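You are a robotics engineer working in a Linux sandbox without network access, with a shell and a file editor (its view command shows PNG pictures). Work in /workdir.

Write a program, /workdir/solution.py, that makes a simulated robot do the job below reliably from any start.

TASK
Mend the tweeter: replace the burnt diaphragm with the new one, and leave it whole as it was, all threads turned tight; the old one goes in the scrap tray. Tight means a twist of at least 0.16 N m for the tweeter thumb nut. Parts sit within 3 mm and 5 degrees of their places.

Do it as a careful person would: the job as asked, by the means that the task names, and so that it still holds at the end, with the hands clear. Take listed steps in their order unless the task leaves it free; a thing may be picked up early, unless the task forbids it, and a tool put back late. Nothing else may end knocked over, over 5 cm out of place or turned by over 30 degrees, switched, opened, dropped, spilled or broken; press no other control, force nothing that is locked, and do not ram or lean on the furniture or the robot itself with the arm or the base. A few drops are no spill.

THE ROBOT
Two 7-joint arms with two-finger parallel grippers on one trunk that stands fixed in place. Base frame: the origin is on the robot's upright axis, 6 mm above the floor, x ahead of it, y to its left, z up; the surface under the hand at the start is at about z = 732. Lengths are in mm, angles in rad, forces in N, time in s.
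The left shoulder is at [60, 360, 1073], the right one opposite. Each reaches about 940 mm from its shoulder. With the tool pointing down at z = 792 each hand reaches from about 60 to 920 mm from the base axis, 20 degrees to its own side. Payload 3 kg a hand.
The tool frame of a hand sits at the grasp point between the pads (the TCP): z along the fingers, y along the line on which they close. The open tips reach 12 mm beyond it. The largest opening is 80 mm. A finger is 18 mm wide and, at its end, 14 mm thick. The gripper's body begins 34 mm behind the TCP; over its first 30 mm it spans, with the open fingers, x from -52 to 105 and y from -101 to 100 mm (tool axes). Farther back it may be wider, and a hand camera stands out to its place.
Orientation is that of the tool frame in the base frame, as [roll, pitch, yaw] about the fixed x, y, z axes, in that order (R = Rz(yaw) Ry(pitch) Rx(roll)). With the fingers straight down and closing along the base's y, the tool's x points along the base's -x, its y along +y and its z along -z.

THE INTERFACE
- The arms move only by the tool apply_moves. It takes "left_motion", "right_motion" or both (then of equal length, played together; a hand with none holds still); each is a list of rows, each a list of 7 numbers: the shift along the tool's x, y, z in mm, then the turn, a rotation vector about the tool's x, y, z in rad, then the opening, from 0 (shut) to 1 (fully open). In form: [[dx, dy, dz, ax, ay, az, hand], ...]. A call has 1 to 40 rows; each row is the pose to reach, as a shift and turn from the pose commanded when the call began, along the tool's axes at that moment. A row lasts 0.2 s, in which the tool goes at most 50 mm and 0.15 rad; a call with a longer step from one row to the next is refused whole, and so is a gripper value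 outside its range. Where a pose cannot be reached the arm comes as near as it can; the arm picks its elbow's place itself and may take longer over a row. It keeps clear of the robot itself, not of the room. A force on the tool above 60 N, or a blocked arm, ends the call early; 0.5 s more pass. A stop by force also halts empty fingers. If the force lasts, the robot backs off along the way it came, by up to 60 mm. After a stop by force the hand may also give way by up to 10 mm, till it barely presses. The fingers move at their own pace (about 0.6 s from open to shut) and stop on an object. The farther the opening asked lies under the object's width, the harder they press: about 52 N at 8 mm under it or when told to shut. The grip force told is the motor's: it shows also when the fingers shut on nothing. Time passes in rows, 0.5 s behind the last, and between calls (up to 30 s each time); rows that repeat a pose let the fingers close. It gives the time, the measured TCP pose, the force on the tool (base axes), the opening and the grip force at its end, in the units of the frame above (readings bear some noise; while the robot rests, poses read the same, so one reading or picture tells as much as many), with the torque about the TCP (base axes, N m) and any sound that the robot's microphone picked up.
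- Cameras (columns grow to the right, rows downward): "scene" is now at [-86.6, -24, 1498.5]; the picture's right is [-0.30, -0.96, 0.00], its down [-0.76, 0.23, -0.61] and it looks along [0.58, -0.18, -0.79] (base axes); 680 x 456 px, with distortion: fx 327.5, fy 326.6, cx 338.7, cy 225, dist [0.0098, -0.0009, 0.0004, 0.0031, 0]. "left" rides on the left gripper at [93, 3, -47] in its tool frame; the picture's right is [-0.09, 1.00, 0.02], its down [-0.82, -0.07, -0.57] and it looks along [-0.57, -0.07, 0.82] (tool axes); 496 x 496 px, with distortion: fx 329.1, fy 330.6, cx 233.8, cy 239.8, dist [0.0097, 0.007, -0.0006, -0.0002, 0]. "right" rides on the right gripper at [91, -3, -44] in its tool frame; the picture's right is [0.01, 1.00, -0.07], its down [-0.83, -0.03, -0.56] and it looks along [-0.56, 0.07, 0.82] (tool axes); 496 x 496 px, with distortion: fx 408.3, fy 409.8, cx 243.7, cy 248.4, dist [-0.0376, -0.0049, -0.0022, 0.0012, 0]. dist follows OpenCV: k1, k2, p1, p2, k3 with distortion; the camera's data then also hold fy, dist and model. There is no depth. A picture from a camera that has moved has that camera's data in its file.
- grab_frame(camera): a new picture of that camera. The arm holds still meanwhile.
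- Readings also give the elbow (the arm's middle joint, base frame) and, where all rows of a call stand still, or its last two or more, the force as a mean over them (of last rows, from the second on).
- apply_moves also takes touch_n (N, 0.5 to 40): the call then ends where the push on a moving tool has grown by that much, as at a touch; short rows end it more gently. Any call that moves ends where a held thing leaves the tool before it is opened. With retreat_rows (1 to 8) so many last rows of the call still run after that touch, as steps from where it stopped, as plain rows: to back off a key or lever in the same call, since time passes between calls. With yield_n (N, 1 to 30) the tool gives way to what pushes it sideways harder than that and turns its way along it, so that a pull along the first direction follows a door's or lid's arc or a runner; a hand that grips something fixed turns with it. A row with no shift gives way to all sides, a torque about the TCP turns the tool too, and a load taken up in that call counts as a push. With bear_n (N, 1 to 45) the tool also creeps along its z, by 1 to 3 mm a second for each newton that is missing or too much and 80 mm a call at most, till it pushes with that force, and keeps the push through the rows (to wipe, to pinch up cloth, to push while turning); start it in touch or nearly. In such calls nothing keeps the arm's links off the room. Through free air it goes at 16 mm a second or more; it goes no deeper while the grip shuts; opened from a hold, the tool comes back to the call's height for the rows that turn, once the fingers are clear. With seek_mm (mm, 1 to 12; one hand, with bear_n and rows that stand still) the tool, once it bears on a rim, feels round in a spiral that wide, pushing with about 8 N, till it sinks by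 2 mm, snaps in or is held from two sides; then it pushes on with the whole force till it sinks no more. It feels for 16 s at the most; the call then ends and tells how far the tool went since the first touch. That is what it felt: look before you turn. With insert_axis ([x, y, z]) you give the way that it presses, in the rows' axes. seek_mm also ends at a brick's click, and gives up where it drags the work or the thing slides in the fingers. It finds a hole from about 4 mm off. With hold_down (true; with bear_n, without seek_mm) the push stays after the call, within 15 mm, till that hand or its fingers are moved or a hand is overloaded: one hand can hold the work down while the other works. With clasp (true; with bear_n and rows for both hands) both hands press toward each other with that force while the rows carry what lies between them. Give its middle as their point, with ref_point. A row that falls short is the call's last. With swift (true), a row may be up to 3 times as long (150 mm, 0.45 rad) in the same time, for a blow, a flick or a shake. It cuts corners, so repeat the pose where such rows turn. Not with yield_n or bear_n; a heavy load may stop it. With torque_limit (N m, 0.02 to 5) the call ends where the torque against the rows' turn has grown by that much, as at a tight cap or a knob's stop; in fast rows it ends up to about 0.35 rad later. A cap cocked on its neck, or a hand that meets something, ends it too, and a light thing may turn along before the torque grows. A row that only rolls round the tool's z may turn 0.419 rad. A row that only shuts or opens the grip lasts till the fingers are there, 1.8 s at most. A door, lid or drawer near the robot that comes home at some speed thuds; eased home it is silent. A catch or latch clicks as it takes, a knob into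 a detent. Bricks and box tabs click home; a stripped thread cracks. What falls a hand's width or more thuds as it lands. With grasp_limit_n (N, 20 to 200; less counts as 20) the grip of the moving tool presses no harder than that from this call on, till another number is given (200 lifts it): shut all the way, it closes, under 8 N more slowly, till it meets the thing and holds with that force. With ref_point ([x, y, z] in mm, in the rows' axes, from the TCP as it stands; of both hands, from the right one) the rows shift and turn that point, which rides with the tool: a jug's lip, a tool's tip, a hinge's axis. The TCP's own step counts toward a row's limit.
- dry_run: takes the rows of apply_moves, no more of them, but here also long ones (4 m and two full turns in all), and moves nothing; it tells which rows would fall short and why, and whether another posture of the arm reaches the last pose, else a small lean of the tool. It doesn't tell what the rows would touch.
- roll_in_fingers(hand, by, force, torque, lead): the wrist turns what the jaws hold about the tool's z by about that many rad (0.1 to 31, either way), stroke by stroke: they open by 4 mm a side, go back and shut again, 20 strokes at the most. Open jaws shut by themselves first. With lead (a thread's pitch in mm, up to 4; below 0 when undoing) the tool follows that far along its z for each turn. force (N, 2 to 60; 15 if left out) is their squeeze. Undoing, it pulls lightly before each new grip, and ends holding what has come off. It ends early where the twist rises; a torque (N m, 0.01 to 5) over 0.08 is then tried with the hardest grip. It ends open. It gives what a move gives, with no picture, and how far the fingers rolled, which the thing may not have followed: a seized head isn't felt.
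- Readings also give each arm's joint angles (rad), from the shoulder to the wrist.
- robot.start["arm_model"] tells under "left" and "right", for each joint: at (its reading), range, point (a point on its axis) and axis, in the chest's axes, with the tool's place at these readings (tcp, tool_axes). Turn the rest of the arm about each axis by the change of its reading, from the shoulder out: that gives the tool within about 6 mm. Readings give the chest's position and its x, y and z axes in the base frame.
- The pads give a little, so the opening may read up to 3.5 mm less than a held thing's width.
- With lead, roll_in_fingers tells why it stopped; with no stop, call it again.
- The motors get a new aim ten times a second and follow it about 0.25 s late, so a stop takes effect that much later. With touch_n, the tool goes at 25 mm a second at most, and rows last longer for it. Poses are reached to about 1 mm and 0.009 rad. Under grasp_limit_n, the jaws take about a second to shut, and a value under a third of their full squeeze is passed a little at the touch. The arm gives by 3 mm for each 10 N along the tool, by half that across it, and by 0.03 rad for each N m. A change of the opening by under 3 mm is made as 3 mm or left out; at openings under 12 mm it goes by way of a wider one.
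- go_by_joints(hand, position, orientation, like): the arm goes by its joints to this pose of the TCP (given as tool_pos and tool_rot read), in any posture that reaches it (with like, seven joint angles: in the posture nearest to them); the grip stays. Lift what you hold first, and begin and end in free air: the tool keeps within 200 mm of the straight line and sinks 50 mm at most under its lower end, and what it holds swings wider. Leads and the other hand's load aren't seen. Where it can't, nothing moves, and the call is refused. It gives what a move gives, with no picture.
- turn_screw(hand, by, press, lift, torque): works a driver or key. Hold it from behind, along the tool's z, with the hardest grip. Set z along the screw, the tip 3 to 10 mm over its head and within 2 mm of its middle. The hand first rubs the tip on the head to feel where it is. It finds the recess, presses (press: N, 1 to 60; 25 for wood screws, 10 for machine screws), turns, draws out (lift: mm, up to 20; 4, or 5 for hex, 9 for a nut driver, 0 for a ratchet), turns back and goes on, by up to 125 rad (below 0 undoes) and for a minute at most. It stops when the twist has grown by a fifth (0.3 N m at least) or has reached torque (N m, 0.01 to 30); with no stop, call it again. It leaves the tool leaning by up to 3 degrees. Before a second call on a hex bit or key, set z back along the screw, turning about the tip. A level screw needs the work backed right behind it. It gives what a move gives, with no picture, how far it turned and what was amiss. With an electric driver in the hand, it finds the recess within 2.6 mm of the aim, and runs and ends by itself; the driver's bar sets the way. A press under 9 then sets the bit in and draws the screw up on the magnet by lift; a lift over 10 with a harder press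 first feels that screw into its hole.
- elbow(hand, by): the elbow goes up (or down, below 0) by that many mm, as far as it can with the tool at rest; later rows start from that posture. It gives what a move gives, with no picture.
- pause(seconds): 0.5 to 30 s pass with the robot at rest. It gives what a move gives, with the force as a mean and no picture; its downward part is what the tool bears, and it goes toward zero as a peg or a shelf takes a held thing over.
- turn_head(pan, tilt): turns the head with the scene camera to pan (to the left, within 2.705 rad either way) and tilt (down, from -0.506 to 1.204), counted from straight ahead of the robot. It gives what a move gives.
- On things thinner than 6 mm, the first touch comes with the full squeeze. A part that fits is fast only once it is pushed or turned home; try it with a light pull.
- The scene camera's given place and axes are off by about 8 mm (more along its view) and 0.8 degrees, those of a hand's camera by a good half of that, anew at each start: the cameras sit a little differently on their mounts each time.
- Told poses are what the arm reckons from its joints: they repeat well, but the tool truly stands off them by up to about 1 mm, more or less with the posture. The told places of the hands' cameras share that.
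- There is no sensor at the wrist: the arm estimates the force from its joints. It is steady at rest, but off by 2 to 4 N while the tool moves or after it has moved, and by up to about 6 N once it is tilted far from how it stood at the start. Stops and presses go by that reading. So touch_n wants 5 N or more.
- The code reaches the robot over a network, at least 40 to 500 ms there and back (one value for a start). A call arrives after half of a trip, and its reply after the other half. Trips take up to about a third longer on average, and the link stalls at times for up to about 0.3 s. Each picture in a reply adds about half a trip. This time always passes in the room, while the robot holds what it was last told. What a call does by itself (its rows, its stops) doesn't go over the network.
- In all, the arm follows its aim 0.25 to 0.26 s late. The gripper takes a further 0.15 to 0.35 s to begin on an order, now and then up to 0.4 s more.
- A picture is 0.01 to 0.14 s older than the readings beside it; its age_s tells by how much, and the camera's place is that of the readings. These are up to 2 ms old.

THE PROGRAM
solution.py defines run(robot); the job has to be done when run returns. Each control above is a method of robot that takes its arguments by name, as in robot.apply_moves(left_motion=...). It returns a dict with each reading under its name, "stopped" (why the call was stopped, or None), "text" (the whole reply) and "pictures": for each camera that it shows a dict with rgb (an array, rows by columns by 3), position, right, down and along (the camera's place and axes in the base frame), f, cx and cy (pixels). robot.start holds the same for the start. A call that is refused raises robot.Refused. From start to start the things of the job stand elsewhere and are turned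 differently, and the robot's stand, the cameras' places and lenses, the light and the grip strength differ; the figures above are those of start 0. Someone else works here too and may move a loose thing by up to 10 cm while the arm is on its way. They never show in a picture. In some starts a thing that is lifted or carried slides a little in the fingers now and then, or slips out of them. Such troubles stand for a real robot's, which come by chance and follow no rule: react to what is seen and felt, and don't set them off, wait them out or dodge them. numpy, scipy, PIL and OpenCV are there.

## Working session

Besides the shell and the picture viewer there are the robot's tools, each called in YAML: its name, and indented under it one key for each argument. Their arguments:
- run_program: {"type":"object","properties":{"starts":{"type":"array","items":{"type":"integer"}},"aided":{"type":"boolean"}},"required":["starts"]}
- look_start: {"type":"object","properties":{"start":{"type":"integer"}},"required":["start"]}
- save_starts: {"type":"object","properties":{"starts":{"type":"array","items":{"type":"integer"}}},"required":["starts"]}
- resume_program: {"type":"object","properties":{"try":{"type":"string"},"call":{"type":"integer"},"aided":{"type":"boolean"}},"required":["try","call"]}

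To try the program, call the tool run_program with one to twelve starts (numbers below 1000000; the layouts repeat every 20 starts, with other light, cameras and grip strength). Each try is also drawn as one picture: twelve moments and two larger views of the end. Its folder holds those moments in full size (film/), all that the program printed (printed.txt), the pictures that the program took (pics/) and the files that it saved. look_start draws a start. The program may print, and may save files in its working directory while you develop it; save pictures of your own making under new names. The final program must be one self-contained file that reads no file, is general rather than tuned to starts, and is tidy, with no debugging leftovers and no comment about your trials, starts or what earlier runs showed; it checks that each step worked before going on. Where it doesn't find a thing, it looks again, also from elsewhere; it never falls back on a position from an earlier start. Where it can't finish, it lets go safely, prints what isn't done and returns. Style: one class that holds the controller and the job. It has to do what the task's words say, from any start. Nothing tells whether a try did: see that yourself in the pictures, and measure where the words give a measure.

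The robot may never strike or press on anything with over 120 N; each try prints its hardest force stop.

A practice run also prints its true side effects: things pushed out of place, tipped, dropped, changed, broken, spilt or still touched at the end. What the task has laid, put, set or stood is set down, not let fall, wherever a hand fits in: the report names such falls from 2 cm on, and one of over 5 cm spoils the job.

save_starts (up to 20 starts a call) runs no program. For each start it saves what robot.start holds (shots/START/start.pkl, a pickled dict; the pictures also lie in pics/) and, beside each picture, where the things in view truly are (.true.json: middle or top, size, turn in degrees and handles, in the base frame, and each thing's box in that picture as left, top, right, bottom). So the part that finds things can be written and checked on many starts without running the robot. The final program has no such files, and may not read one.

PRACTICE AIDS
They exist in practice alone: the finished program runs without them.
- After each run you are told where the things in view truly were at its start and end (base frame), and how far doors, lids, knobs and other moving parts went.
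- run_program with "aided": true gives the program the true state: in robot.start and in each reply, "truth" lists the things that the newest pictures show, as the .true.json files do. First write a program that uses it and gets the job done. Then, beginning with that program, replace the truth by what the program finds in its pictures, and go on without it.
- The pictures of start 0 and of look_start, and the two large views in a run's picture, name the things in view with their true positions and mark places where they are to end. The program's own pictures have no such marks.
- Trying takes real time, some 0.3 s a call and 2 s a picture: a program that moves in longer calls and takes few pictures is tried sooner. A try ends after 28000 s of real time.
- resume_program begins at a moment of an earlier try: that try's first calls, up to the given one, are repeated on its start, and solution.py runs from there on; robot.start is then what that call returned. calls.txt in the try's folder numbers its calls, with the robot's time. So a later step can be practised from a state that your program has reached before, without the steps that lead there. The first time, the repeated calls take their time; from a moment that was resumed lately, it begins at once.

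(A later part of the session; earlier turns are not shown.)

```bash
cd /workdir && sed -n 960,1414p solution.py
```

```text
        Tells whether it shows from there; a loose thing that a search has just found need not.
        """
        name = "magnet" if name in self.fitted else name
        found = name == "magnet" or name in self.loose
        for _ in range(4):
            hunted = not found
            if hunted:
                self.hunt(name)
            self.travel(aim())
            found = self.spot(name, self.look(), self.loose.get(name, self.magnet))
            if found and apart(aim(), self.hand) < 10 or hunted and name != "magnet":
                return found
        raise Setback(f"the {name} could not be measured")

    def check_unmoved(self, name):
        """A last look from close by, before the hand goes in."""
        if name in self.fitted:
            seen = self.see_tweeter(self.look(), self.magnet)
            before, now = self.magnet, seen.pose if seen else None
        else:
            before, now = self.loose[name], self.see_loose(self.look(), name, self.loose[name])
        if now is None or apart(before, now) > 3.5:
            self.lose(name)
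            raise Setback(f"the {name} is no longer where it was")

    # ------------------------------------------------------------------------ taking and putting
    def width(self, name):
        return 2 * SHAPES[kind_of(name)][-1].radius * self.scale

    def grasp_height(self, name):
        return SHAPES[kind_of(name)][-1].high * self.scale + GRASPS[kind_of(name)].over

    def seat_grasp(self, name, turn=0.0):
        """The hand's pose for a part on the tweeter, with the fingers clear of neck, studs and nuts."""
        at = self.magnet @ self.fitted.get(name, self.seat(name)) @ pose(z=self.grasp_height(name))
        across = np.pi / 2 if name == "cover" and not NUTS.keys() & self.fitted.keys() else 0
        usual = easy_yaw(self.home, heading(self.home) + across, np.pi)
        return pose(*at[:3, 3], usual + wrapped(heading(self.magnet) + across - usual, np.pi) + turn)

    def loose_grasp(self, name):
        """The hand's pose for a loose part, however it lies: across its topmost drum, as nearly along it as can be.

        If there is room, the cover's ears point along the fingers' line, where the camera sees both.
        """
        at, top, most = self.loose[name], SHAPES[kind_of(name)][-1], GRASPS[kind_of(name)]
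        middle, opening = max((top.low + top.high) / 2, top.high - 8) * self.scale, self.width(name) + 14
        floor = np.vstack(bodies(name, at, self.scale))[:, 2].min()
        first = np.arctan2(at[2, 1], at[2, 0]) if tilt(at) > 0.1 else 0.0
        hands, costs = [], []
        for spin, lean in product(first + np.arange(24) * np.pi / 12, np.arange(-18, 30) * np.pi / 24):
            hand = at @ pose(z=middle, yaw=spin, pitch=lean) @ pose(z=9 if lean else self.grasp_height(name) - middle)
            if tilt(hand) < most.tilt and abs(lean) < most.lean and in_reach(hand):
                short = max(floor + 1.5 - lowest(hand, fingertips(opening)), self.bench + 3 - lowest(hand, PALM), 0)
                repeats = sum(apart(hand, miss) < 12 and abs(heading(inv(miss) @ hand)) < 0.4 for miss in self.misses)
                hands.append(pose(z=short) @ hand)
                costs.append((2 + 3 * abs(lean - 0.3) if lean else 0) + short ** 2 / 2 + 6 * repeats
                             + 0.02 * wrist_strain(hand) + 0.1 * abs(np.cos(spin)) * (name == "cover"))
        if not hands:
            self.lose(name)
            raise Setback(f"the {name} lies so that the fingers cannot take it")
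        return self.roomiest(hands, costs, opening, name)

    def reach(self, name, slack=14, turn=0.0):
        """Bring the open fingers round a part, on the tweeter or wherever it lies."""
        def grasp():
            return self.seat_grasp(name, turn) if name in self.fitted else self.loose_grasp(name)

        self.let_go()
        in_sight = self.hover(name, grasp)
        if name in self.fitted and self.seen.shares[name] < 0.4:
            del self.fitted[name]
            self.lost[name] = self.magnet[:2, 3]
            raise Setback(f"the {name} is not in its place")
        goal, self.opening = grasp(), self.width(name) + slack
        self.sink(goal @ pose(z=35), 0)
        if name in self.loose:
            self.misses.append(goal)
        if in_sight:
            self.check_unmoved(name)
        if self.move(goal, 3, via=[goal @ pose(z=30)], touch_n=TOUCH):
            if self.hand[2, 3] > goal[2, 3] + 3:
                self.lose(name)
                raise Setback(f"the fingers met something on the way down to the {name}")
            self.move(pose(z=1) @ self.hand, 3)

    def close_on(self, name):
        """Shut the fingers on the part between them; where they catch on its seat, once more a little higher."""
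        opening = self.opening
        self.grip(0, grasp_limit_n=GRASPS[kind_of(name)].force)
        if self.gap > self.width(name) + 3:
            self.play([pose(), pose(z=2), pose(z=2), pose(z=2)], [opening, opening, 0, 0])
        if abs(self.gap - self.width(name)) > 4:
            self.lose(name)
            raise Setback(f"the fingers did not get hold of the {name}")
        self.misses = []

    def lift(self, name, at):
        """Take up the gripped part, whose pose is at, after noting how it sits in the fingers."""
        within = inv(self.hand) @ at
        within[1, 3] = 0
        view = self.look()
        shifts = np.arange(-4, 4.1, 0.4)[:, None] * [0, 0, 1]
        merits = likeness(view, [(name, self.hand @ within)], self.scale, shifts @ self.hand[:3, :3].T)
        within = pose(*shifts[merits.argmax()]) @ within
        numbers, _ = fit([view], lambda n: ([(name, self.hand @ pose(*n[:4]) @ within)], self.scale + n[4]),
                         [0, 1, 2, 0.03 * (name == "cover"), 0.02])
        self.held = SimpleNamespace(name=name, gap=self.gap, scale=self.scale + numbers[4],
                                    pose=pose(*numbers[:4]) @ within)
        self.loose.pop(name, None)
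        self.fitted.pop(name, None)
        self.move(pose(z=GRASPS[kind_of(name)].entry * self.scale + 3) @ self.hand, 2.5)
        self.rise()

    def take(self, name):
        """Get a part upright into the fingers.  One that has fallen over is first stood up on the mat."""
        for _ in range(5):
            if name in NUTS and name in self.fitted:
                self.unscrew(name)
            elif not self.held:
                self.reach(name)
                self.close_on(name)
                self.lift(name, self.magnet @ self.seen.parts[name] if name in self.fitted else self.loose[name])
            if tilt(self.held.pose) < 0.1:
                return
            self.park()
        raise Setback(f"the {name} cannot be stood up")

    def carrying_to(self, place, yaw):
        """The hand's pose, at about this yaw, that stands the held part upright at a place."""
        return pose(*place, yaw + heading(self.held.pose)) @ inv(self.held.pose)

    def leave(self):
        """Let go of the held part and see that it stays.  Where it clings to a pad, lower it again and open wider."""
        low, scene = self.hand, [(self.held.name, self.hand @ self.held.pose)]
        shifts = np.array([aside * low[:3, 1] + [0, 0, up] for aside, up in product(range(-14, 15), range(-2, 14))])
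        self.let_go()
        for _ in range(6):
            self.move(pose(z=12) @ low, 6)
            merits = likeness(self.look(), scene, self.scale, shifts)
            if merits.max() < 0.55 or shifts[merits.argmax(), 2] < 7:
                return
            self.move(low, 3, touch_n=TOUCH)
            self.grip(min(self.opening + 12, 80))

    def set_down(self, goal):
        """Lower the held part till it rests, let go, and see how it lies."""
        name = self.held.name
        self.sink(goal, 45)
        if self.move(pose(z=8) @ goal, 3, touch_n=TOUCH) and self.hand[2, 3] > goal[2, 3] + 14:
            raise Setback(f"something is in the way of the {name}")
        short = self.feel_down(goal, min(8, lowest(goal, PALM) - self.bench - 2))
        at = pose(z=short * (short > 3)) @ goal @ self.held.pose
        self.leave()
        self.rise()
        stands = tilt(at) < 0.1 and tilt(goal) < 0.3 and self.spot(name, self.look(), pose(*at[:3, 3], heading(at)))
        if not stands and not self.inspect(name, at[:2, 3]):
            raise Setback(f"the {name} did not stay where it was put")

    def park(self):
        """Set the held part down on a place of the mat that is seen to be free."""
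        for _ in range(5):
            self.travel(self.parking_pose())
            view = self.look()
            goal = self.parking_pose()
            marked = from_above(view, np.maximum.reduce(list(view.paints.values())) * view.clear, self.bench + 10) > 0.7
            marked &= away_from(goal[:2, 3]) < self.width(self.held.name) / 2 + 25
            if marked.sum() > 3:
                self.mat &= ~marked
            elif apart(goal, self.hand) < 25:
                self.set_down(goal)
                return
        raise Setback(f"there is no free place for the {self.held.name}")

    def take_off(self, name):
        self.take(name)
        self.park()

    def scrap(self, name):
        """Lay a part in the tray, with the fingers along the tray's diagonal."""
        def over_tray():
            tray = self.loose["tray"]
            first = easy_yaw(tray, heading(tray) + np.pi / 4, np.pi / 2)
            return self.roomiest([self.carrying_to(tray[:3, 3] + [0, 0, TRAY_FLOOR], first + turn)
                                  for turn in (0, -np.pi / 2, np.pi / 2)], [0, 1, 1], 0, name)

        if name in self.lost:
            self.hunt(name)
        if self.lies_in_tray(name):
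            return
        if "tray" not in self.loose:
            self.hunt("tray")
        self.take(name)
        self.hover("tray", over_tray)
        self.set_down(over_tray())
        if not self.lies_in_tray(name):
            raise Setback(f"the {name} is not in the tray")

    def lies_in_tray(self, name):
        if not {name, "tray"} <= self.loose.keys():
            return False
        self.spot("tray", self.look(), self.loose["tray"])
        corners = np.vstack(bodies(name, inv(self.loose["tray"]) @ self.loose[name], self.scale))
        return np.abs(corners[:, :2]).max() < TRAY_HALF + 5 and corners[:, 2].max() < TRAY_RIM

    def put_on(self, name):
        """Set a part on its seat, or a nut on its stud, feeling for the way in where it does not drop in."""
        def seated():
            yaw = heading(self.seat_grasp(name, STROKE / 2 * (name in NUTS)))
            goal = self.carrying_to((self.magnet @ self.seat(name))[:3, 3], yaw)
            askew = wrapped(heading(self.magnet) - heading(goal @ self.held.pose), np.pi) if name == "cover" else 0
            return self.magnet @ pose(yaw=askew) @ inv(self.magnet) @ goal

        if name in self.fitted and self.sits_well(name):
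            return
        self.take(name)
        entry, rest = GRASPS[kind_of(name)].entry * self.scale, GRASPS[kind_of(name)].rest * self.scale
        self.hover("magnet", lambda: seated() @ pose(x=30 * (name == "cover")))     # it would hide the studs
        self.sink(seated(), entry + 16)
        self.check_unmoved("magnet")
        if tilt(self.held.pose) > 0.2:
            raise Setback(f"the {name} has swung in the fingers")
        goal = seated()
        self.move(pose(z=entry + 4) @ goal, 3, touch_n=TOUCH)
        short = self.feel_down(goal, 6)
        if short > rest:
            self.play([pose()] * 3, bear_n=8, seek_mm=3.5)
            short = self.hand[2, 3] - goal[2, 3]
        if short > rest + 1.5:
            self.park()
            raise Setback(f"the {name} did not go on")
        self.fitted[name] = self.seat(name, short if name in NUTS else 0)
        if name in NUTS:
            self.let_go()
            return
        self.leave()
        if not self.sits_well(name):
            raise Setback(f"the {name} does not sit as it should")

    def sits_well(self, name):
        self.hover(name, lambda: self.seat_grasp(name))
        if name == "cover" and not NUTS.keys() & self.fitted.keys() and not self.studs_in_ears():
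            return False
        return self.seen.shares[name] > 0.6 and apart(self.seen.parts[name], self.seat(name)) < 1.5

    def studs_in_ears(self):
        """Seen from across, a stud that stands in an ear hides some of the ear's blue rim."""
        def blueness(points):
            places = [carried(self.magnet @ self.seat(nut), points * self.scale) for nut in NUTS]
            return np.median(sample(view.logs[..., 2] - view.logs[..., 0], project(view, places)))

        view = self.look()
        return blueness(6 * spokes(16)) - blueness(lattice([0], [0], np.arange(4, 11))) > 0.12

    # ------------------------------------------------------------------------ the nuts
    def watch_nut(self, nut):
        """With the nut in the fingers, measure its height on the stud; gives how far the tweeter has turned."""
        before, seen = self.magnet, self.see_tweeter(self.look(0.5), self.magnet, nut=nut)
        if not seen or abs(self.gap - self.width(nut)) > 4:
            raise Setback(f"the fingers lost the {nut}")
        if seen.shares[nut] > 0.5:
            self.fitted[nut] = self.seat(nut, seen.parts[nut][2, 3] - EAR * self.scale)
        x, y = (self.hand - seen.pose)[:2, 3] * NUTS[nut]       # where the neck hides the nut, the hand tells its place
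        self.magnet = seen.pose if seen.shares[nut] > 0.8 else pose(*seen.pose[:3, 3], np.arctan2(y, x))
        return wrapped(heading(self.magnet) - heading(before))

    def strokes(self, nut, sense, count, force):
        """At a nut on its stud: open, turn back, grip and turn, up to three times; with a count of 0, only grip.

        The hand is first centred on the nut again, or the strokes would shove the tweeter about.
        """
        self.let_go()
        self.turn_back()
        if norm(self.hand[:3, 3] - self.seat_grasp(nut)[:3, 3]) > 5 or tilt(self.hand) > 0.025:
            self.reach(nut, 8, -sense * STROKE / 2)
        start = inv(self.hand) @ self.seat_grasp(nut, -sense * STROKE / 2)
        shift, back = start[:3, 3] * [0.8, 0.8, 1], heading(start)
        poses = [pose(*shift, yaw) for yaw in np.linspace(0, back, int(abs(back) / 0.41) + 2)]
        openings = [self.opening] * len(poses)
        ahead = [poses[-1] @ pose(yaw=yaw) for yaw in np.linspace(0, sense * STROKE, 5)]
        rows = max(10 * count - 5, 1)
        poses += ((ahead + ahead[::-1]) * 3)[:rows]
        openings += (([0] * 5 + [self.opening] * 5) * 3)[:rows]
        self.play(poses, openings, grasp_limit_n=force)

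    def twist_firmly(self, nut, sense, steps, force):
        """Turn a nut step by step with a hard grip, pressing down so that the tweeter stays.

        Ends early where the twist grows, the tweeter turns along or the fingers slide down onto the cover.
        Gives the twist, as the drop of the reading when the fingers open, and whether the tweeter turned.
        """
        self.strokes(nut, sense, 0, force)
        self.play([pose(z=-3), pose(z=-6)])
        depth = 6 + np.clip((self.press * self.squeeze - self.push) / STIFFNESS, 0, 8)
        self.play([pose(z=(6 - depth) * share) for share in (0.5, 1)])
        idle, level, turned = max(sense * self.twist, 0), self.hand[2, 3], 0.0
        for _ in range(steps):
            self.play([pose(yaw=sense * STROKE * row / 30) for row in range(1, 6)])
            turned += sense * self.watch_nut(nut)
            loaded, dragged, slid = self.twist, turned > 0.06, self.hand[2, 3] < level - 3
            if idle - sense * loaded > 1.5 * TIGHT or dragged or slid:
                break
        self.play([pose(z=depth * share) for share in (0.5, 1, 1)], [0, 0, self.gap + 9])
        self.press = np.clip(self.press + 0.12 * (int(dragged) - int(slid)), 0.25, 0.62)
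        return SimpleNamespace(twist=0 if slid else sense * (self.twist - loaded), dragged=dragged)

    def comes_off(self, nut):
        """Pull lightly at the gripped nut; if it is free, lift it off its stud."""
        below = (self.magnet @ self.fitted[nut])[2, 3] - self.hand[2, 3]
        if self.move(pose(z=10) @ self.hand, 1.5, touch_n=TOUCH):
            self.play([pose(z=self.push / STIFFNESS)])
            return False
        self.lift(nut, self.hand @ pose(z=below))
        return True

    def unscrew(self, nut):
        """Undo a nut till it climbs no more and comes off.  One that sits high may only need a tug or two."""
        if self.rise_of(nut) > 4:
            self.strokes(nut, UNDO, 0, 40)
            if any(self.comes_off(nut) for _ in range(3)):
                return
        if all(self.twist_firmly(nut, UNDO, 2, 200).dragged for _ in range(3)):
            raise Setback(f"the {nut} is stuck")
        for _ in range(18):
            before = self.rise_of(nut)
            self.strokes(nut, UNDO, 3, 40)
            self.watch_nut(nut)
            if 4 < self.rise_of(nut) < before + 0.45 and self.comes_off(nut):
                return
        raise Setback(f"the {nut} does not come off")

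    def screw_on(self, nut):
        """Put a nut on its stud, run it down with a light grip till it is nearly home, and tighten it."""
        if nut not in self.fitted:
            self.put_on(nut)
        self.strokes(nut, DO_UP, 0, 20)
        self.watch_nut(nut)
        rises = [self.rise_of(nut)]
        while rises[-1] > 1.7:
            if len(rises) > 4 and rises[-1] > rises[-4] - 0.4:
                if rises[-1] < 4:
                    break
                self.take_off(nut)
                raise Setback(f"the {nut} does not take the thread")
            self.strokes(nut, DO_UP, min(int((rises[-1] - 1.4) / 0.27), 3), 20)
            if DO_UP * self.watch_nut(nut) > 0.08:
                break
            rises.append(self.rise_of(nut))
        self.tighten(nut)

    def tighten(self, nut):
        """Turn a nut home.  One reading of the twist is rough, so several in a row must add up to a clear surplus."""
        twists = []
        for _ in range(30):
            twists.append(self.twist_firmly(nut, DO_UP, 2 if twists else 6, 50 + 3 * len(twists)).twist)
            surplus = sum(twists) - TIGHT * len(twists)
            if surplus > 0.35 and len(twists) > 1:
                print(f"The {nut} is tight, at {np.mean(twists):.2f} N m.")
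                return
            if surplus < 0:
                twists = []
        raise Setback(f"the {nut} does not get tight")

    def turn_back(self):
        """Where the tweeter has gone far along with a nut, slide it back by its neck."""
        if apart(self.magnet, self.home) > 25 or abs(heading(inv(self.home) @ self.magnet)) > 0.25:
            self.reach("cover")
            self.close_on("cover")
            self.move(self.home @ inv(self.magnet) @ self.hand, 1.5)
            self.let_go()
            self.magnet = self.home

    # ------------------------------------------------------------------------ the job
    def clear_left_hand(self):
        start = self.robot.start
        way = np.array([400, 380, 1100]) - start["left_tool_pos"]
        way = Rotation.from_euler("xyz", start["left_tool_rot"]).inv().apply(way)
        self.robot.apply_moves(left_motion=[[*(way * share).tolist(), 0, 0, 0, 1]
                                            for share in np.linspace(0, 1, int(norm(way) / 40) + 2)])

    def find_mat(self):
        """Find the work mat with the head camera, turning the head if it does not show."""
        for pan in (-0.3, -0.7, 0.2, -0.3):
            self.mat = bare_mat([make_view(self.robot.grab_frame(camera="scene")["pictures"]["scene"])], self.bench)
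            if self.mat.sum() * CELL ** 2 > 250 ** 2:
                return
            self.robot.turn_head(pan=pan, tilt=1.0)
        raise Setback("the work mat was not found")

    def survey(self):
        """Find the things on the mat, and calibrate the hand camera."""
        for sideways in (False, True):
            views = [self.snap() for _ in self.sweep(sideways)]
            if any(self.calibrate(place) for _, place in self.likely_places(views, "tweeter")[:2]):
                break
        else:
            raise Setback("the tweeter was not found")
        views = [corrected(view, self.lens) for view in views]
        self.mat = bare_mat(views, self.bench)
        for name in ("tray", "new diaphragm"):
            self.spot_anywhere(name, views)
        for name, at in [("magnet", self.magnet), *self.loose.items()]:
            self.mat |= away_from(at[:3, 3]) < (40 if name == "new diaphragm" else 75)
        self.mat = ndimage.binary_fill_holes(self.mat)

    def finish(self):
        """See that the tweeter stands where it stood, and is whole."""
        self.turn_back()
        if not self.sits_well("cover") or any(self.seen.shares[nut] < 0.4 or self.rise_of(nut) > 3 for nut in NUTS):
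            raise Setback("the tweeter does not look whole")

    def attempt(self, step, *names):
        """Do a step; after a setback take it up again, a few times."""
        for _ in range(10):
            try:
                return step(*names)
            except Setback as trouble:
                print(f"Trying again, as {trouble}.")
                with suppress(Setback):
                    if not self.held:
                        self.let_go()
                    self.rise()
        return step(*names)

    def withdraw(self):
        """Set down whatever is still held, and take the hand clear."""
        with suppress(Setback, self.robot.Refused):
            if self.held:
                self.park()
        with suppress(Setback, self.robot.Refused):
            if self.held:
                self.move(pose(z=self.bench + 12 - self.hand[2, 3]) @ self.hand, 2, touch_n=TOUCH)
            self.let_go()
            self.rise(80)

    def run(self):
        steps = [("find the mat", self.find_mat), ("find the tweeter", self.survey),
                 *((f"take off the {name}", self.take_off, name) for name in (*NUTS, "cover")),
                 ("scrap the old diaphragm", self.scrap, "old diaphragm"),
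                 *((f"put on the {name}", self.put_on, name) for name in ("new diaphragm", "cover")),
                 *((f"screw the {nut} tight", self.screw_on, nut) for nut in NUTS),
                 ("check the tweeter", self.finish)]
        try:
            self.clear_left_hand()
            while steps:
                self.attempt(*steps[0][1:])
                del steps[0]
            print("The tweeter is mended.")
        except (Setback, self.robot.Refused) as trouble:
            print(f"Gave up, as {trouble}. Not done: {', '.join(step[0] for step in steps)}.")
        self.withdraw()


def run(robot):
    TweeterRepair(robot).run()
```

run_program:
  starts: [190,191,192,193,194,195,196,197,198,199,200,201]

```text
start 190: the program ran to its end; ended at 903 s after 502 calls; force stops 0; side effects: none; picture: runs/042_start190/film.png
truly, at the start (base frame, mm): horn tweeter magnet middle [695.0, -65.0, 771.0], turned -113.0 degrees; throat cover middle [695.0, -65.0, 804.0], turned -113.0 degrees; new diaphragm middle [568.0, -108.0, 750.0], turned -10.0 degrees; tweeter thumb nut middle [714.0, -21.0, 802.0], turned 113.0 degrees; tweeter thumb nut middle [676.0, -108.0, 802.0], turned -113.0 degrees; scrap top [548.0, -376.0, 746.0], turned 116.0 degrees; scrap tray middle [548.0, -376.0, 753.0], turned 116.0 degrees; yellow plug middle [618.0, 178.0, 749.0], turned -105.0 degrees; yellow plug middle [596.0, 257.0, 749.0], turned -99.0 degrees; level meter middle [801.0, 196.0, 770.0], turned -134.0 degrees; yellow patch lead middle [515.0, 226.0, 745.0]; green plug middle [662.0, 312.0, 749.0], turned -91.0 degrees; green patch lead middle [568.0, 341.0, 745.0]; green plug middle [663.0, 368.0, 749.0], turned -91.0 degrees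; dummy load middle [783.0, 401.0, 770.0], turned -91.0 degrees; orange plug middle [608.0, 427.0, 750.0], turned -78.0 degrees
truly, at the end (base frame, mm): horn tweeter magnet middle [695.0, -62.0, 771.0], turned -113.0 degrees; throat cover middle [695.0, -62.0, 804.0], turned -113.0 degrees; new diaphragm middle [695.0, -63.0, 788.0], turned 27.0 degrees; tweeter thumb nut middle [713.0, -19.0, 802.0], turned 141.0 degrees; tweeter thumb nut middle [676.0, -106.0, 802.0], turned -165.0 degrees; burnt diaphragm middle [547.0, -376.0, 754.0], turned 159.0 degrees; scrap top [548.0, -376.0, 746.0], turned 116.0 degrees; leaflet middle [958.0, -108.0, 882.0], turned -88.0 degrees; yellow plug middle [618.0, 178.0, 749.0], turned -105.0 degrees; level meter middle [801.0, 196.0, 770.0], turned -134.0 degrees; green patch lead middle [568.0, 341.0, 745.0]; yellow patch lead middle [515.0, 226.0, 745.0]; orange plug middle [608.0, 427.0, 750.0], turned -78.0 degrees; yellow plug middle [596.0, 257.0, 749.0], turned -99.0 degrees; scrap tray middle [548.0, -376.0, 753.0], turned 116.0 degrees; green plug middle [663.0, 368.0, 749.0], turned -91.0 degrees
The first nut is tight, at 0.27 N m.
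The second nut is tight, at 0.35 N m.
The tweeter is mended.

start 191: the program ran to its end; ended at 1030 s after 547 calls; force stops 0; side effects: none; picture: runs/042_start191/film.png
truly, at the start (base frame, mm): horn tweeter magnet middle [572.0, -91.0, 775.0], turned -107.0 degrees; throat cover middle [572.0, -91.0, 807.0], turned -107.0 degrees; new diaphragm middle [452.0, -388.0, 755.0], turned -163.0 degrees; tweeter thumb nut middle [585.0, -47.0, 805.0], turned -107.0 degrees; tweeter thumb nut middle [559.0, -135.0, 805.0], turned -107.0 degrees; burnt diaphragm middle [572.0, -91.0, 791.0], turned -107.0 degrees; scrap top [638.0, -284.0, 751.0], turned -85.0 degrees; yellow plug middle [600.0, 105.0, 753.0], turned -112.0 degrees; level meter middle [695.0, 133.0, 773.0], turned -108.0 degrees; yellow patch lead middle [508.0, 170.0, 750.0]; scrap tray middle [638.0, -284.0, 757.0], turned -85.0 degrees; yellow plug middle [594.0, 218.0, 753.0], turned -95.0 degrees; green plug middle [590.0, 293.0, 753.0], turned -61.0 degrees; green patch lead middle [484.0, 280.0, 750.0]; green plug middle [548.0, 324.0, 753.0], turned -91.0 degrees; leaflet middle [864.0, -274.0, 889.0], turned -101.0 degrees
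truly, at the end (base frame, mm): horn tweeter magnet middle [575.0, -88.0, 775.0], turned -106.0 degrees; throat cover middle [575.0, -87.0, 807.0], turned 74.0 degrees; new diaphragm middle [575.0, -88.0, 791.0], turned -119.0 degrees; tweeter thumb nut middle [587.0, -44.0, 805.0], turned -25.0 degrees; tweeter thumb nut middle [562.0, -132.0, 805.0], turned -43.0 degrees; burnt diaphragm middle [636.0, -284.0, 759.0], turned -132.0 degrees; scrap top [638.0, -284.0, 751.0], turned -85.0 degrees; yellow plug middle [600.0, 105.0, 753.0], turned -112.0 degrees; scrap tray middle [638.0, -284.0, 757.0], turned -85.0 degrees; level meter middle [695.0, 133.0, 773.0], turned -108.0 degrees; yellow patch lead middle [508.0, 170.0, 750.0]; orange plug middle [530.0, 381.0, 754.0], turned -53.0 degrees; leaflet middle [864.0, -274.0, 889.0], turned -101.0 degrees; green patch lead middle [484.0, 280.0, 750.0]; blue plug middle [515.0, 486.0, 754.0], turned -86.0 degrees; green plug middle [548.0, 324.0, 753.0], turned -91.0 degrees
Trying again, as the cover is no longer where it was.
The first nut is tight, at 0.46 N m.
The second nut is tight, at 0.36 N m.
The tweeter is mended.

start 192: the program ran to its end; ended at 937 s after 525 calls; force stops 0; side effects: none; picture: runs/042_start192/film.png
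truly, at the start (base frame, mm): horn tweeter magnet middle [526.0, -47.0, 763.0], turned -67.0 degrees; throat cover middle [526.0, -47.0, 794.0], turned -67.0 degrees; new diaphragm middle [382.0, -96.0, 743.0], turned 0.0 degrees; tweeter thumb nut middle [509.0, -6.0, 793.0], turned 130.0 degrees; tweeter thumb nut middle [543.0, -88.0, 792.0], turned 131.0 degrees; burnt diaphragm middle [526.0, -47.0, 779.0], turned -67.0 degrees; scrap top [543.0, -210.0, 739.0], turned -135.0 degrees; level meter middle [650.0, 224.0, 763.0], turned -123.0 degrees; yellow plug middle [471.0, 251.0, 742.0], turned -90.0 degrees; yellow plug middle [485.0, 303.0, 742.0], turned -94.0 degrees; green plug middle [486.0, 330.0, 742.0], turned -85.0 degrees; scrap tray middle [543.0, -210.0, 746.0], turned -135.0 degrees; green plug middle [489.0, 354.0, 742.0], turned -101.0 degrees; yellow patch lead middle [385.0, 283.0, 739.0]; green patch lead middle [395.0, 346.0, 739.0]; dummy load middle [597.0, 432.0, 763.0], turned -85.0 degrees
truly, at the end (base frame, mm): horn tweeter magnet middle [529.0, -45.0, 763.0], turned -69.0 degrees; throat cover middle [528.0, -45.0, 794.0], turned -69.0 degrees; new diaphragm middle [529.0, -44.0, 779.0], turned 33.0 degrees; tweeter thumb nut middle [513.0, -3.0, 792.0], turned -167.0 degrees; tweeter thumb nut middle [544.0, -86.0, 792.0], turned 101.0 degrees; burnt diaphragm middle [544.0, -216.0, 747.0], turned -97.0 degrees; scrap top [543.0, -210.0, 739.0], turned -135.0 degrees; scrap tray middle [543.0, -210.0, 746.0], turned -135.0 degrees; leaflet middle [857.0, -98.0, 878.0], turned -84.0 degrees; level meter middle [650.0, 224.0, 763.0], turned -123.0 degrees; green patch lead middle [395.0, 346.0, 739.0]; green plug middle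 [489.0, 354.0, 742.0], turned -101.0 degrees; green plug middle [486.0, 330.0, 742.0], turned -85.0 degrees; orange plug middle [473.0, 466.0, 743.0], turned -78.0 degrees; yellow patch lead middle [385.0, 283.0, 739.0]; yellow plug middle [485.0, 303.0, 742.0], turned -94.0 degrees
The first nut is tight, at 0.40 N m.
The second nut is tight, at 0.39 N m.
The tweeter is mended.

start 193: the program ran to its end; ended at 1111 s after 570 calls; force stops 0; side effects: none; picture: runs/042_start193/film.png
truly, at the start (base frame, mm): horn tweeter magnet middle [539.0, -63.0, 759.0], turned -107.0 degrees; throat cover middle [539.0, -63.0, 788.0], turned -107.0 degrees; new diaphragm middle [586.0, -425.0, 740.0], turned 174.0 degrees; tweeter thumb nut middle [551.0, -22.0, 786.0], turned -107.0 degrees; tweeter thumb nut middle [527.0, -104.0, 786.0], turned -107.0 degrees; burnt diaphragm middle [539.0, -63.0, 774.0], turned -107.0 degrees; scrap top [689.0, -193.0, 736.0], turned -105.0 degrees; yellow patch lead middle [519.0, 184.0, 735.0]; yellow plug middle [612.0, 151.0, 739.0], turned -87.0 degrees; scrap tray middle [689.0, -193.0, 743.0], turned -105.0 degrees; yellow plug middle [609.0, 228.0, 739.0], turned -86.0 degrees; green patch lead middle [514.0, 311.0, 735.0]
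truly, at the end (base frame, mm): horn tweeter magnet middle [545.0, -62.0, 759.0], turned -119.0 degrees; throat cover middle [545.0, -63.0, 788.0], turned -119.0 degrees; new diaphragm middle [545.0, -63.0, 774.0], turned -49.0 degrees; tweeter thumb nut middle [565.0, -25.0, 786.0], turned -138.0 degrees; tweeter thumb nut middle [525.0, -100.0, 786.0], turned -29.0 degrees; burnt diaphragm middle [688.0, -196.0, 744.0], turned -149.0 degrees; scrap top [689.0, -193.0, 736.0], turned -105.0 degrees; scrap tray middle [689.0, -193.0, 743.0], turned -105.0 degrees; yellow plug middle [612.0, 151.0, 739.0], turned -87.0 degrees; yellow patch lead middle [519.0, 184.0, 735.0]; level meter middle [729.0, 169.0, 758.0], turned -107.0 degrees; yellow plug middle [609.0, 228.0, 739.0], turned -86.0 degrees; green patch lead middle [514.0, 311.0, 735.0]; orange plug middle [567.0, 399.0, 740.0], turned -65.0 degrees; green plug middle [606.0, 337.0, 739.0], turned -91.0 degrees; green plug middle [605.0, 281.0, 739.0], turned -91.0 degrees
The first nut is tight, at 0.33 N m.
The second nut is tight, at 0.40 N m.
The tweeter is mended.

start 194: the program ran to its end; ended at 1364 s after 778 calls; force stops 0; side effects: none; picture: runs/042_start194/film.png
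truly, at the start (base frame, mm): horn tweeter magnet middle [632.0, -250.0, 762.0], turned -116.0 degrees; throat cover middle [632.0, -250.0, 794.0], turned -116.0 degrees; new diaphragm middle [539.0, -429.0, 741.0], turned -132.0 degrees; tweeter thumb nut middle [653.0, -208.0, 794.0], turned -17.0 degrees; tweeter thumb nut middle [612.0, -291.0, 793.0], turned 153.0 degrees; scrap top [697.0, -385.0, 737.0], turned -82.0 degrees; yellow patch lead middle [577.0, 89.0, 736.0]; yellow plug middle [665.0, 40.0, 739.0], turned -89.0 degrees; yellow plug middle [665.0, 158.0, 739.0], turned -67.0 degrees; green plug middle [679.0, 214.0, 739.0], turned -85.0 degrees; level meter middle [824.0, 67.0, 757.0], turned -62.0 degrees; green patch lead middle [607.0, 262.0, 736.0]; green plug middle [709.0, 268.0, 739.0], turned -101.0 degrees; orange plug middle [684.0, 300.0, 740.0], turned -73.0 degrees; scrap tray middle [697.0, -385.0, 744.0], turned -82.0 degrees
truly, at the end (base frame, mm): horn tweeter magnet middle [632.0, -250.0, 762.0], turned -116.0 degrees; throat cover middle [632.0, -250.0, 794.0], turned -116.0 degrees; new diaphragm middle [633.0, -250.0, 778.0], turned -99.0 degrees; tweeter thumb nut middle [653.0, -208.0, 792.0], turned 61.0 degrees; tweeter thumb nut middle [612.0, -291.0, 792.0], turned 95.0 degrees; burnt diaphragm middle [697.0, -388.0, 745.0], turned -126.0 degrees; scrap top [697.0, -385.0, 737.0], turned -82.0 degrees; scrap tray middle [697.0, -385.0, 744.0], turned -82.0 degrees; leaflet middle [938.0, -272.0, 866.0], turned -86.0 degrees; yellow plug middle [665.0, 40.0, 739.0], turned -89.0 degrees; yellow patch lead middle [577.0, 89.0, 736.0]; level meter middle [824.0, 67.0, 757.0], turned -62.0 degrees; green patch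 lead middle [607.0, 262.0, 736.0]
The first nut is tight, at 0.21 N m.
The second nut is tight, at 0.19 N m.
The tweeter is mended.

start 195: the program ran to its end; ended at 996 s after 529 calls; force stops 0; side effects: none; picture: runs/042_start195/film.png
truly, at the start (base frame, mm): horn tweeter magnet middle [652.0, -3.0, 760.0], turned -138.0 degrees; throat cover middle [652.0, -3.0, 793.0], turned -138.0 degrees; new diaphragm middle [630.0, -410.0, 739.0], turned -156.0 degrees; tweeter thumb nut middle [687.0, 28.0, 791.0], turned -138.0 degrees; tweeter thumb nut middle [617.0, -35.0, 792.0], turned -9.0 degrees; scrap top [730.0, -258.0, 735.0], turned -130.0 degrees; scrap tray middle [730.0, -258.0, 742.0], turned -130.0 degrees; yellow plug middle [660.0, 192.0, 737.0], turned -142.0 degrees; green patch lead middle [570.0, 293.0, 734.0]; yellow patch lead middle [606.0, 285.0, 735.0]; green plug middle [662.0, 283.0, 737.0], turned -64.0 degrees; yellow plug middle [708.0, 289.0, 737.0], turned -118.0 degrees; level meter middle [793.0, 196.0, 757.0], turned -108.0 degrees; green plug middle [652.0, 358.0, 737.0], turned -65.0 degrees
truly, at the end (base frame, mm): horn tweeter magnet middle [652.0, -4.0, 760.0], turned -138.0 degrees; throat cover middle [652.0, -4.0, 793.0], turned -138.0 degrees; new diaphragm middle [652.0, -4.0, 777.0], turned -39.0 degrees; tweeter thumb nut middle [687.0, 28.0, 791.0], turned 161.0 degrees; tweeter thumb nut middle [616.0, -35.0, 791.0], turned 88.0 degrees; burnt diaphragm middle [724.0, -259.0, 743.0], turned -173.0 degrees; scrap top [730.0, -258.0, 735.0], turned -130.0 degrees; yellow plug middle [660.0, 192.0, 737.0], turned -142.0 degrees; level meter middle [793.0, 196.0, 757.0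], turned -108.0 degrees; scrap tray middle [730.0, -258.0, 742.0], turned -130.0 degrees; leaflet middle [978.0, -55.0, 855.0], turned -89.0 degrees; green plug middle [662.0, 283.0, 737.0], turned -64.0 degrees; yellow patch lead middle [606.0, 285.0, 735.0]; yellow plug middle [708.0, 289.0, 737.0], turned -118.0 degrees; green patch lead middle [570.0, 293.0, 734.0]; orange plug middle [634.0, 422.0, 738.0], turned -112.0 degrees
The first nut is tight, at 0.38 N m.
The second nut is tight, at 0.28 N m.
The tweeter is mended.

start 196: the program ran to its end; ended at 851 s after 462 calls; force stops 0; side effects: none; picture: runs/042_start196/film.png
truly, at the start (base frame, mm): horn tweeter magnet middle [685.0, -35.0, 766.0], turned -130.0 degrees; throat cover middle [685.0, -35.0, 798.0], turned -130.0 degrees; new diaphragm middle [555.0, -246.0, 745.0], turned 14.0 degrees; tweeter thumb nut middle [715.0, 1.0, 797.0], turned -39.0 degrees; tweeter thumb nut middle [655.0, -70.0, 796.0], turned -130.0 degrees; scrap top [676.0, -356.0, 741.0], turned -143.0 degrees; scrap tray middle [676.0, -356.0, 748.0], turned -143.0 degrees; yellow patch lead middle [630.0, 170.0, 740.0]; leaflet middle [909.0, -224.0, 877.0], turned -91.0 degrees
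truly, at the end (base frame, mm): horn tweeter magnet middle [693.0, -26.0, 766.0], turned -144.0 degrees; throat cover middle [692.0, -26.0, 798.0], turned -144.0 degrees; new diaphragm middle [693.0, -26.0, 783.0], turned -10.0 degrees; tweeter thumb nut middle [731.0, 1.0, 796.0], turned -64.0 degrees; tweeter thumb nut middle [655.0, -54.0, 796.0], turned 13.0 degrees; burnt diaphragm middle [676.0, -357.0, 749.0], turned -99.0 degrees; scrap top [676.0, -356.0, 741.0], turned -143.0 degrees; yellow plug middle [722.0, 126.0, 744.0], turned -99.0 degrees; yellow patch lead middle [630.0, 170.0, 740.0]; level meter middle [837.0, 159.0, 764.0], turned -78.0 degrees; yellow plug middle [724.0, 198.0, 744.0], turned -92.0 degrees; leaflet middle [909.0, -224.0, 877.0], turned -91.0 degrees; green plug middle [704.0, 265.0, 744.0], turned -94.0 degrees; scrap tray middle [676.0, -356.0, 748.0], turned -143.0 degrees; green patch lead middle [606.0, 306.0, 740.0]; orange plug middle [656.0, 432.0, 745.0], turned -145.0 degrees
The first nut is tight, at 0.36 N m.
The second nut is tight, at 0.40 N m.
The tweeter is mended.

start 197: the program ran to its end; ended at 1112 s after 576 calls; force stops 0; side effects: none; picture: runs/042_start197/film.png
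truly, at the start (base frame, mm): horn tweeter magnet middle [731.0, -113.0, 761.0], turned -74.0 degrees; throat cover middle [731.0, -113.0, 790.0], turned -74.0 degrees; new diaphragm middle [541.0, -164.0, 742.0], turned 70.0 degrees; tweeter thumb nut middle [719.0, -73.0, 788.0], turned -74.0 degrees; tweeter thumb nut middle [742.0, -153.0, 790.0], turned -107.0 degrees; scrap top [553.0, -311.0, 739.0], turned 97.0 degrees; scrap tray middle [553.0, -311.0, 745.0], turned 97.0 degrees; yellow patch lead middle [489.0, 179.0, 738.0]; yellow plug middle [584.0, 187.0, 742.0], turned -72.0 degrees; yellow plug middle [573.0, 222.0, 742.0], turned -72.0 degrees; green patch lead middle [483.0, 315.0, 738.0]
truly, at the end (base frame, mm): horn tweeter magnet middle [729.0, -111.0, 761.0], turned -74.0 degrees; throat cover middle [729.0, -111.0, 790.0], turned -75.0 degrees; new diaphragm middle [729.0, -111.0, 776.0], turned 116.0 degrees; tweeter thumb nut middle [718.0, -71.0, 788.0], turned 105.0 degrees; tweeter thumb nut middle [741.0, -152.0, 788.0], turned -71.0 degrees; burnt diaphragm middle [553.0, -308.0, 746.0], turned -126.0 degrees; scrap top [553.0, -311.0, 739.0], turned 97.0 degrees; leaflet middle [933.0, -133.0, 860.0], turned -86.0 degrees; scrap tray middle [553.0, -311.0, 745.0], turned 97.0 degrees; green patch lead middle [483.0, 315.0, 738.0]; level meter middle [719.0, 209.0, 762.0], turned -98.0 degrees; green plug middle [559.0, 381.0, 742.0], turned -66.0 degrees; orange plug middle [564.0, 442.0, 743.0], turned -87.0 degrees; green plug middle [572.0, 332.0, 742.0], turned -45.0 degrees; yellow plug middle [584.0, 187.0, 742.0], turned -72.0 degrees; blue plug middle [526.0, 564.0, 743.0], turned -65.0 degrees
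Trying again, as the cover is no longer where it was.
The first nut is tight, at 0.44 N m.
The second nut is tight, at 0.33 N m.
The tweeter is mended.

start 198: the program ran to its end; ended at 1063 s after 582 calls; force stops 0; side effects: none; picture: runs/042_start198/film.png
truly, at the start (base frame, mm): horn tweeter magnet middle [629.0, -18.0, 772.0], turned -81.0 degrees; throat cover middle [629.0, -18.0, 802.0], turned -81.0 degrees; new diaphragm middle [460.0, -365.0, 753.0], turned 105.0 degrees; tweeter thumb nut middle [622.0, 25.0, 800.0], turned -81.0 degrees; tweeter thumb nut middle [635.0, -61.0, 801.0], turned 66.0 degrees; scrap top [679.0, -264.0, 749.0], turned -85.0 degrees; yellow plug middle [574.0, 120.0, 751.0], turned -122.0 degrees; yellow plug middle [609.0, 184.0, 751.0], turned -81.0 degrees; yellow patch lead middle [512.0, 188.0, 748.0]; level meter middle [748.0, 166.0, 770.0], turned -86.0 degrees; green patch lead middle [574.0, 277.0, 748.0]; green plug middle [666.0, 294.0, 751.0], turned -60.0 degrees; green plug middle [652.0, 320.0, 751.0], turned -88.0 degrees; scrap tray middle [679.0, -264.0, 756.0], turned -85.0 degrees; dummy load middle [751.0, 357.0, 770.0], turned -92.0 degrees; orange plug middle [604.0, 405.0, 752.0], turned -140.0 degrees
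truly, at the end (base frame, mm): horn tweeter magnet middle [620.0, -12.0, 772.0], turned -94.0 degrees; throat cover middle [620.0, -12.0, 802.0], turned -93.0 degrees; new diaphragm middle [621.0, -12.0, 788.0], turned 146.0 degrees; tweeter thumb nut middle [623.0, 31.0, 800.0], turned 155.0 degrees; tweeter thumb nut middle [617.0, -55.0, 800.0], turned 134.0 degrees; burnt diaphragm middle [676.0, -268.0, 757.0], turned -131.0 degrees; scrap top [679.0, -264.0, 749.0], turned -85.0 degrees; yellow plug middle [574.0, 120.0, 751.0], turned -122.0 degrees; level meter middle [748.0, 166.0, 770.0], turned -86.0 degrees; yellow plug middle [609.0, 184.0, 751.0], turned -81.0 degrees; yellow patch lead middle [512.0, 188.0, 748.0]; scrap tray middle [679.0, -264.0, 756.0], turned -85.0 degrees; green patch lead middle [574.0, 277.0, 748.0]; green plug middle [666.0, 294.0, 751.0], turned -60.0 degrees; orange plug middle [604.0, 405.0, 752.0], turned -140.0 degrees; green plug middle [652.0, 320.0, 751.0], turned -88.0 degrees
The first nut is tight, at 0.35 N m.
Trying again, as the second nut is no longer where it was.
The second nut is tight, at 0.28 N m.
The tweeter is mended.

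start 199: the program ran to its end; ended at 1088 s after 513 calls; force stops 0; side effects: none; picture: runs/042_start199/film.png
truly, at the start (base frame, mm): horn tweeter magnet middle [663.0, 71.0, 768.0], turned -122.0 degrees; throat cover middle [662.0, 71.0, 799.0], turned -122.0 degrees; new diaphragm middle [674.0, -86.0, 748.0], turned -134.0 degrees; tweeter thumb nut middle [686.0, 108.0, 798.0], turned -75.0 degrees; tweeter thumb nut middle [639.0, 33.0, 797.0], turned -122.0 degrees; scrap top [511.0, -49.0, 745.0], turned 18.0 degrees; yellow plug middle [555.0, 259.0, 747.0], turned -119.0 degrees; scrap tray middle [511.0, -49.0, 752.0], turned 18.0 degrees; yellow patch lead middle [470.0, 329.0, 745.0]; yellow plug middle [549.0, 319.0, 747.0], turned -131.0 degrees; green patch lead middle [505.0, 381.0, 744.0]; green plug middle [607.0, 378.0, 747.0], turned -79.0 degrees; green plug middle [579.0, 434.0, 747.0], turned -77.0 degrees; level meter middle [730.0, 299.0, 766.0], turned -113.0 degrees; orange plug middle [544.0, 534.0, 748.0], turned -59.0 degrees; dummy load middle [679.0, 493.0, 766.0], turned -84.0 degrees
truly, at the end (base frame, mm): horn tweeter magnet middle [663.0, 73.0, 768.0], turned -123.0 degrees; throat cover middle [663.0, 73.0, 799.0], turned -123.0 degrees; new diaphragm middle [663.0, 73.0, 784.0], turned 162.0 degrees; tweeter thumb nut middle [687.0, 110.0, 797.0], turned 2.0 degrees; tweeter thumb nut middle [639.0, 35.0, 797.0], turned -120.0 degrees; burnt diaphragm middle [509.0, -52.0, 753.0], turned -115.0 degrees; scrap top [511.0, -48.0, 745.0], turned 18.0 degrees; leaflet middle [915.0, 2.0, 865.0], turned -94.0 degrees; scrap tray middle [511.0, -48.0, 752.0], turned 18.0 degrees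; level meter middle [730.0, 299.0, 766.0], turned -113.0 degrees; yellow plug middle [555.0, 259.0, 747.0], turned -119.0 degrees; yellow plug middle [549.0, 319.0, 747.0], turned -131.0 degrees; yellow patch lead middle [470.0, 329.0, 745.0]; green patch lead middle [505.0, 381.0, 744.0]; green plug middle [607.0, 378.0, 747.0], turned -79.0 degrees; green plug middle [579.0, 434.0, 747.0], turned -77.0 degrees
The first nut is tight, at 0.34 N m.
The second nut is tight, at 0.38 N m.
The tweeter is mended.

start 200: the program ran to its end; ended at 1149 s after 515 calls; force stops 0; side effects: none; picture: runs/042_start200/film.png
truly, at the start (base frame, mm): horn tweeter magnet middle [576.0, -28.0, 760.0], turned -132.0 degrees; throat cover middle [576.0, -28.0, 792.0], turned -132.0 degrees; new diaphragm middle [364.0, -278.0, 740.0], turned 142.0 degrees; tweeter thumb nut middle [607.0, 6.0, 791.0], turned -151.0 degrees; tweeter thumb nut middle [546.0, -63.0, 791.0], turned -149.0 degrees; burnt diaphragm middle [576.0, -28.0, 777.0], turned -132.0 degrees; scrap top [510.0, -276.0, 736.0], turned 33.0 degrees; scrap tray middle [510.0, -276.0, 743.0], turned 33.0 degrees; yellow plug middle [470.0, 194.0, 738.0], turned -93.0 degrees; level meter middle [633.0, 237.0, 759.0], turned -100.0 degrees; yellow plug middle [510.0, 293.0, 738.0], turned -99.0 degrees; yellow patch lead middle [401.0, 261.0, 735.0]; green plug middle [443.0, 342.0, 738.0], turned -112.0 degrees; leaflet middle [795.0, -40.0, 856.0], turned -91.0 degrees; green plug middle [478.0, 391.0, 738.0], turned -104.0 degrees; dummy load middle [619.0, 424.0, 759.0], turned -89.0 degrees
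truly, at the end (base frame, mm): horn tweeter magnet middle [578.0, -24.0, 760.0], turned -131.0 degrees; throat cover middle [579.0, -24.0, 792.0], turned -131.0 degrees; new diaphragm middle [579.0, -23.0, 777.0], turned 112.0 degrees; tweeter thumb nut middle [608.0, 11.0, 790.0], turned -170.0 degrees; tweeter thumb nut middle [548.0, -59.0, 790.0], turned -55.0 degrees; burnt diaphragm middle [504.0, -273.0, 744.0], turned -104.0 degrees; scrap top [510.0, -276.0, 736.0], turned 33.0 degrees; leaflet middle [795.0, -40.0, 856.0], turned -91.0 degrees; yellow plug middle [470.0, 194.0, 738.0], turned -93.0 degrees; level meter middle [633.0, 237.0, 759.0], turned -100.0 degrees; scrap tray middle [510.0, -276.0, 743.0], turned 33.0 degrees; green plug middle [443.0, 342.0, 738.0], turned -112.0 degrees; green patch lead middle [373.0, 398.0, 735.0]; green plug middle [478.0, 391.0, 738.0], turned -104.0 degrees; orange plug middle [490.0, 473.0, 739.0], turned -54.0 degrees; yellow patch lead middle [401.0, 261.0, 735.0]
The first nut is tight, at 0.46 N m.
The second nut is tight, at 0.37 N m.
The tweeter is mended.

start 201: the program ran to its end; ended at 1068 s after 598 calls; force stops 0; side effects: none; picture: runs/042_start201/film.png
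truly, at the start (base frame, mm): horn tweeter magnet middle [575.0, 2.0, 765.0], turned -21.0 degrees; throat cover middle [575.0, 2.0, 794.0], turned -21.0 degrees; new diaphragm middle [434.0, -252.0, 746.0], turned -179.0 degrees; tweeter thumb nut middle [536.0, 18.0, 792.0], turned -21.0 degrees; tweeter thumb nut middle [615.0, -13.0, 792.0], turned -21.0 degrees; burnt diaphragm middle [575.0, 2.0, 780.0], turned -21.0 degrees; scrap top [639.0, -273.0, 742.0], turned 68.0 degrees; level meter middle [695.0, 175.0, 765.0], turned -82.0 degrees; yellow plug middle [555.0, 191.0, 745.0], turned -61.0 degrees; yellow plug middle [555.0, 249.0, 745.0], turned -98.0 degrees; scrap tray middle [639.0, -273.0, 750.0], turned 68.0 degrees; yellow patch lead middle [465.0, 212.0, 741.0]; green plug middle [559.0, 322.0, 745.0], turned -97.0 degrees; dummy load middle [698.0, 391.0, 765.0], turned -91.0 degrees; green plug middle [549.0, 380.0, 745.0], turned -97.0 degrees; leaflet middle [851.0, -175.0, 876.0], turned -82.0 degrees
truly, at the end (base frame, mm): horn tweeter magnet middle [576.0, 8.0, 765.0], turned -29.0 degrees; throat cover middle [576.0, 9.0, 794.0], turned -29.0 degrees; new diaphragm middle [576.0, 9.0, 780.0], turned -87.0 degrees; tweeter thumb nut middle [539.0, 29.0, 792.0], turned -60.0 degrees; tweeter thumb nut middle [613.0, -13.0, 792.0], turned -69.0 degrees; burnt diaphragm middle [640.0, -272.0, 750.0], turned -165.0 degrees; scrap top [639.0, -273.0, 742.0], turned 68.0 degrees; level meter middle [695.0, 175.0, 765.0], turned -82.0 degrees; yellow plug middle [555.0, 191.0, 745.0], turned -61.0 degrees; yellow patch lead middle [465.0, 212.0, 741.0]; yellow plug middle [555.0, 249.0, 745.0], turned -98.0 degrees; leaflet middle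 [851.0, -175.0, 876.0], turned -82.0 degrees; green patch lead middle [461.0, 358.0, 741.0]; scrap tray middle [639.0, -273.0, 750.0], turned 68.0 degrees; orange plug middle [539.0, 411.0, 746.0], turned -90.0 degrees; green plug middle [549.0, 380.0, 745.0], turned -97.0 degrees
The first nut is tight, at 0.42 N m.
The second nut is tight, at 0.28 N m.
The tweeter is mended.
```

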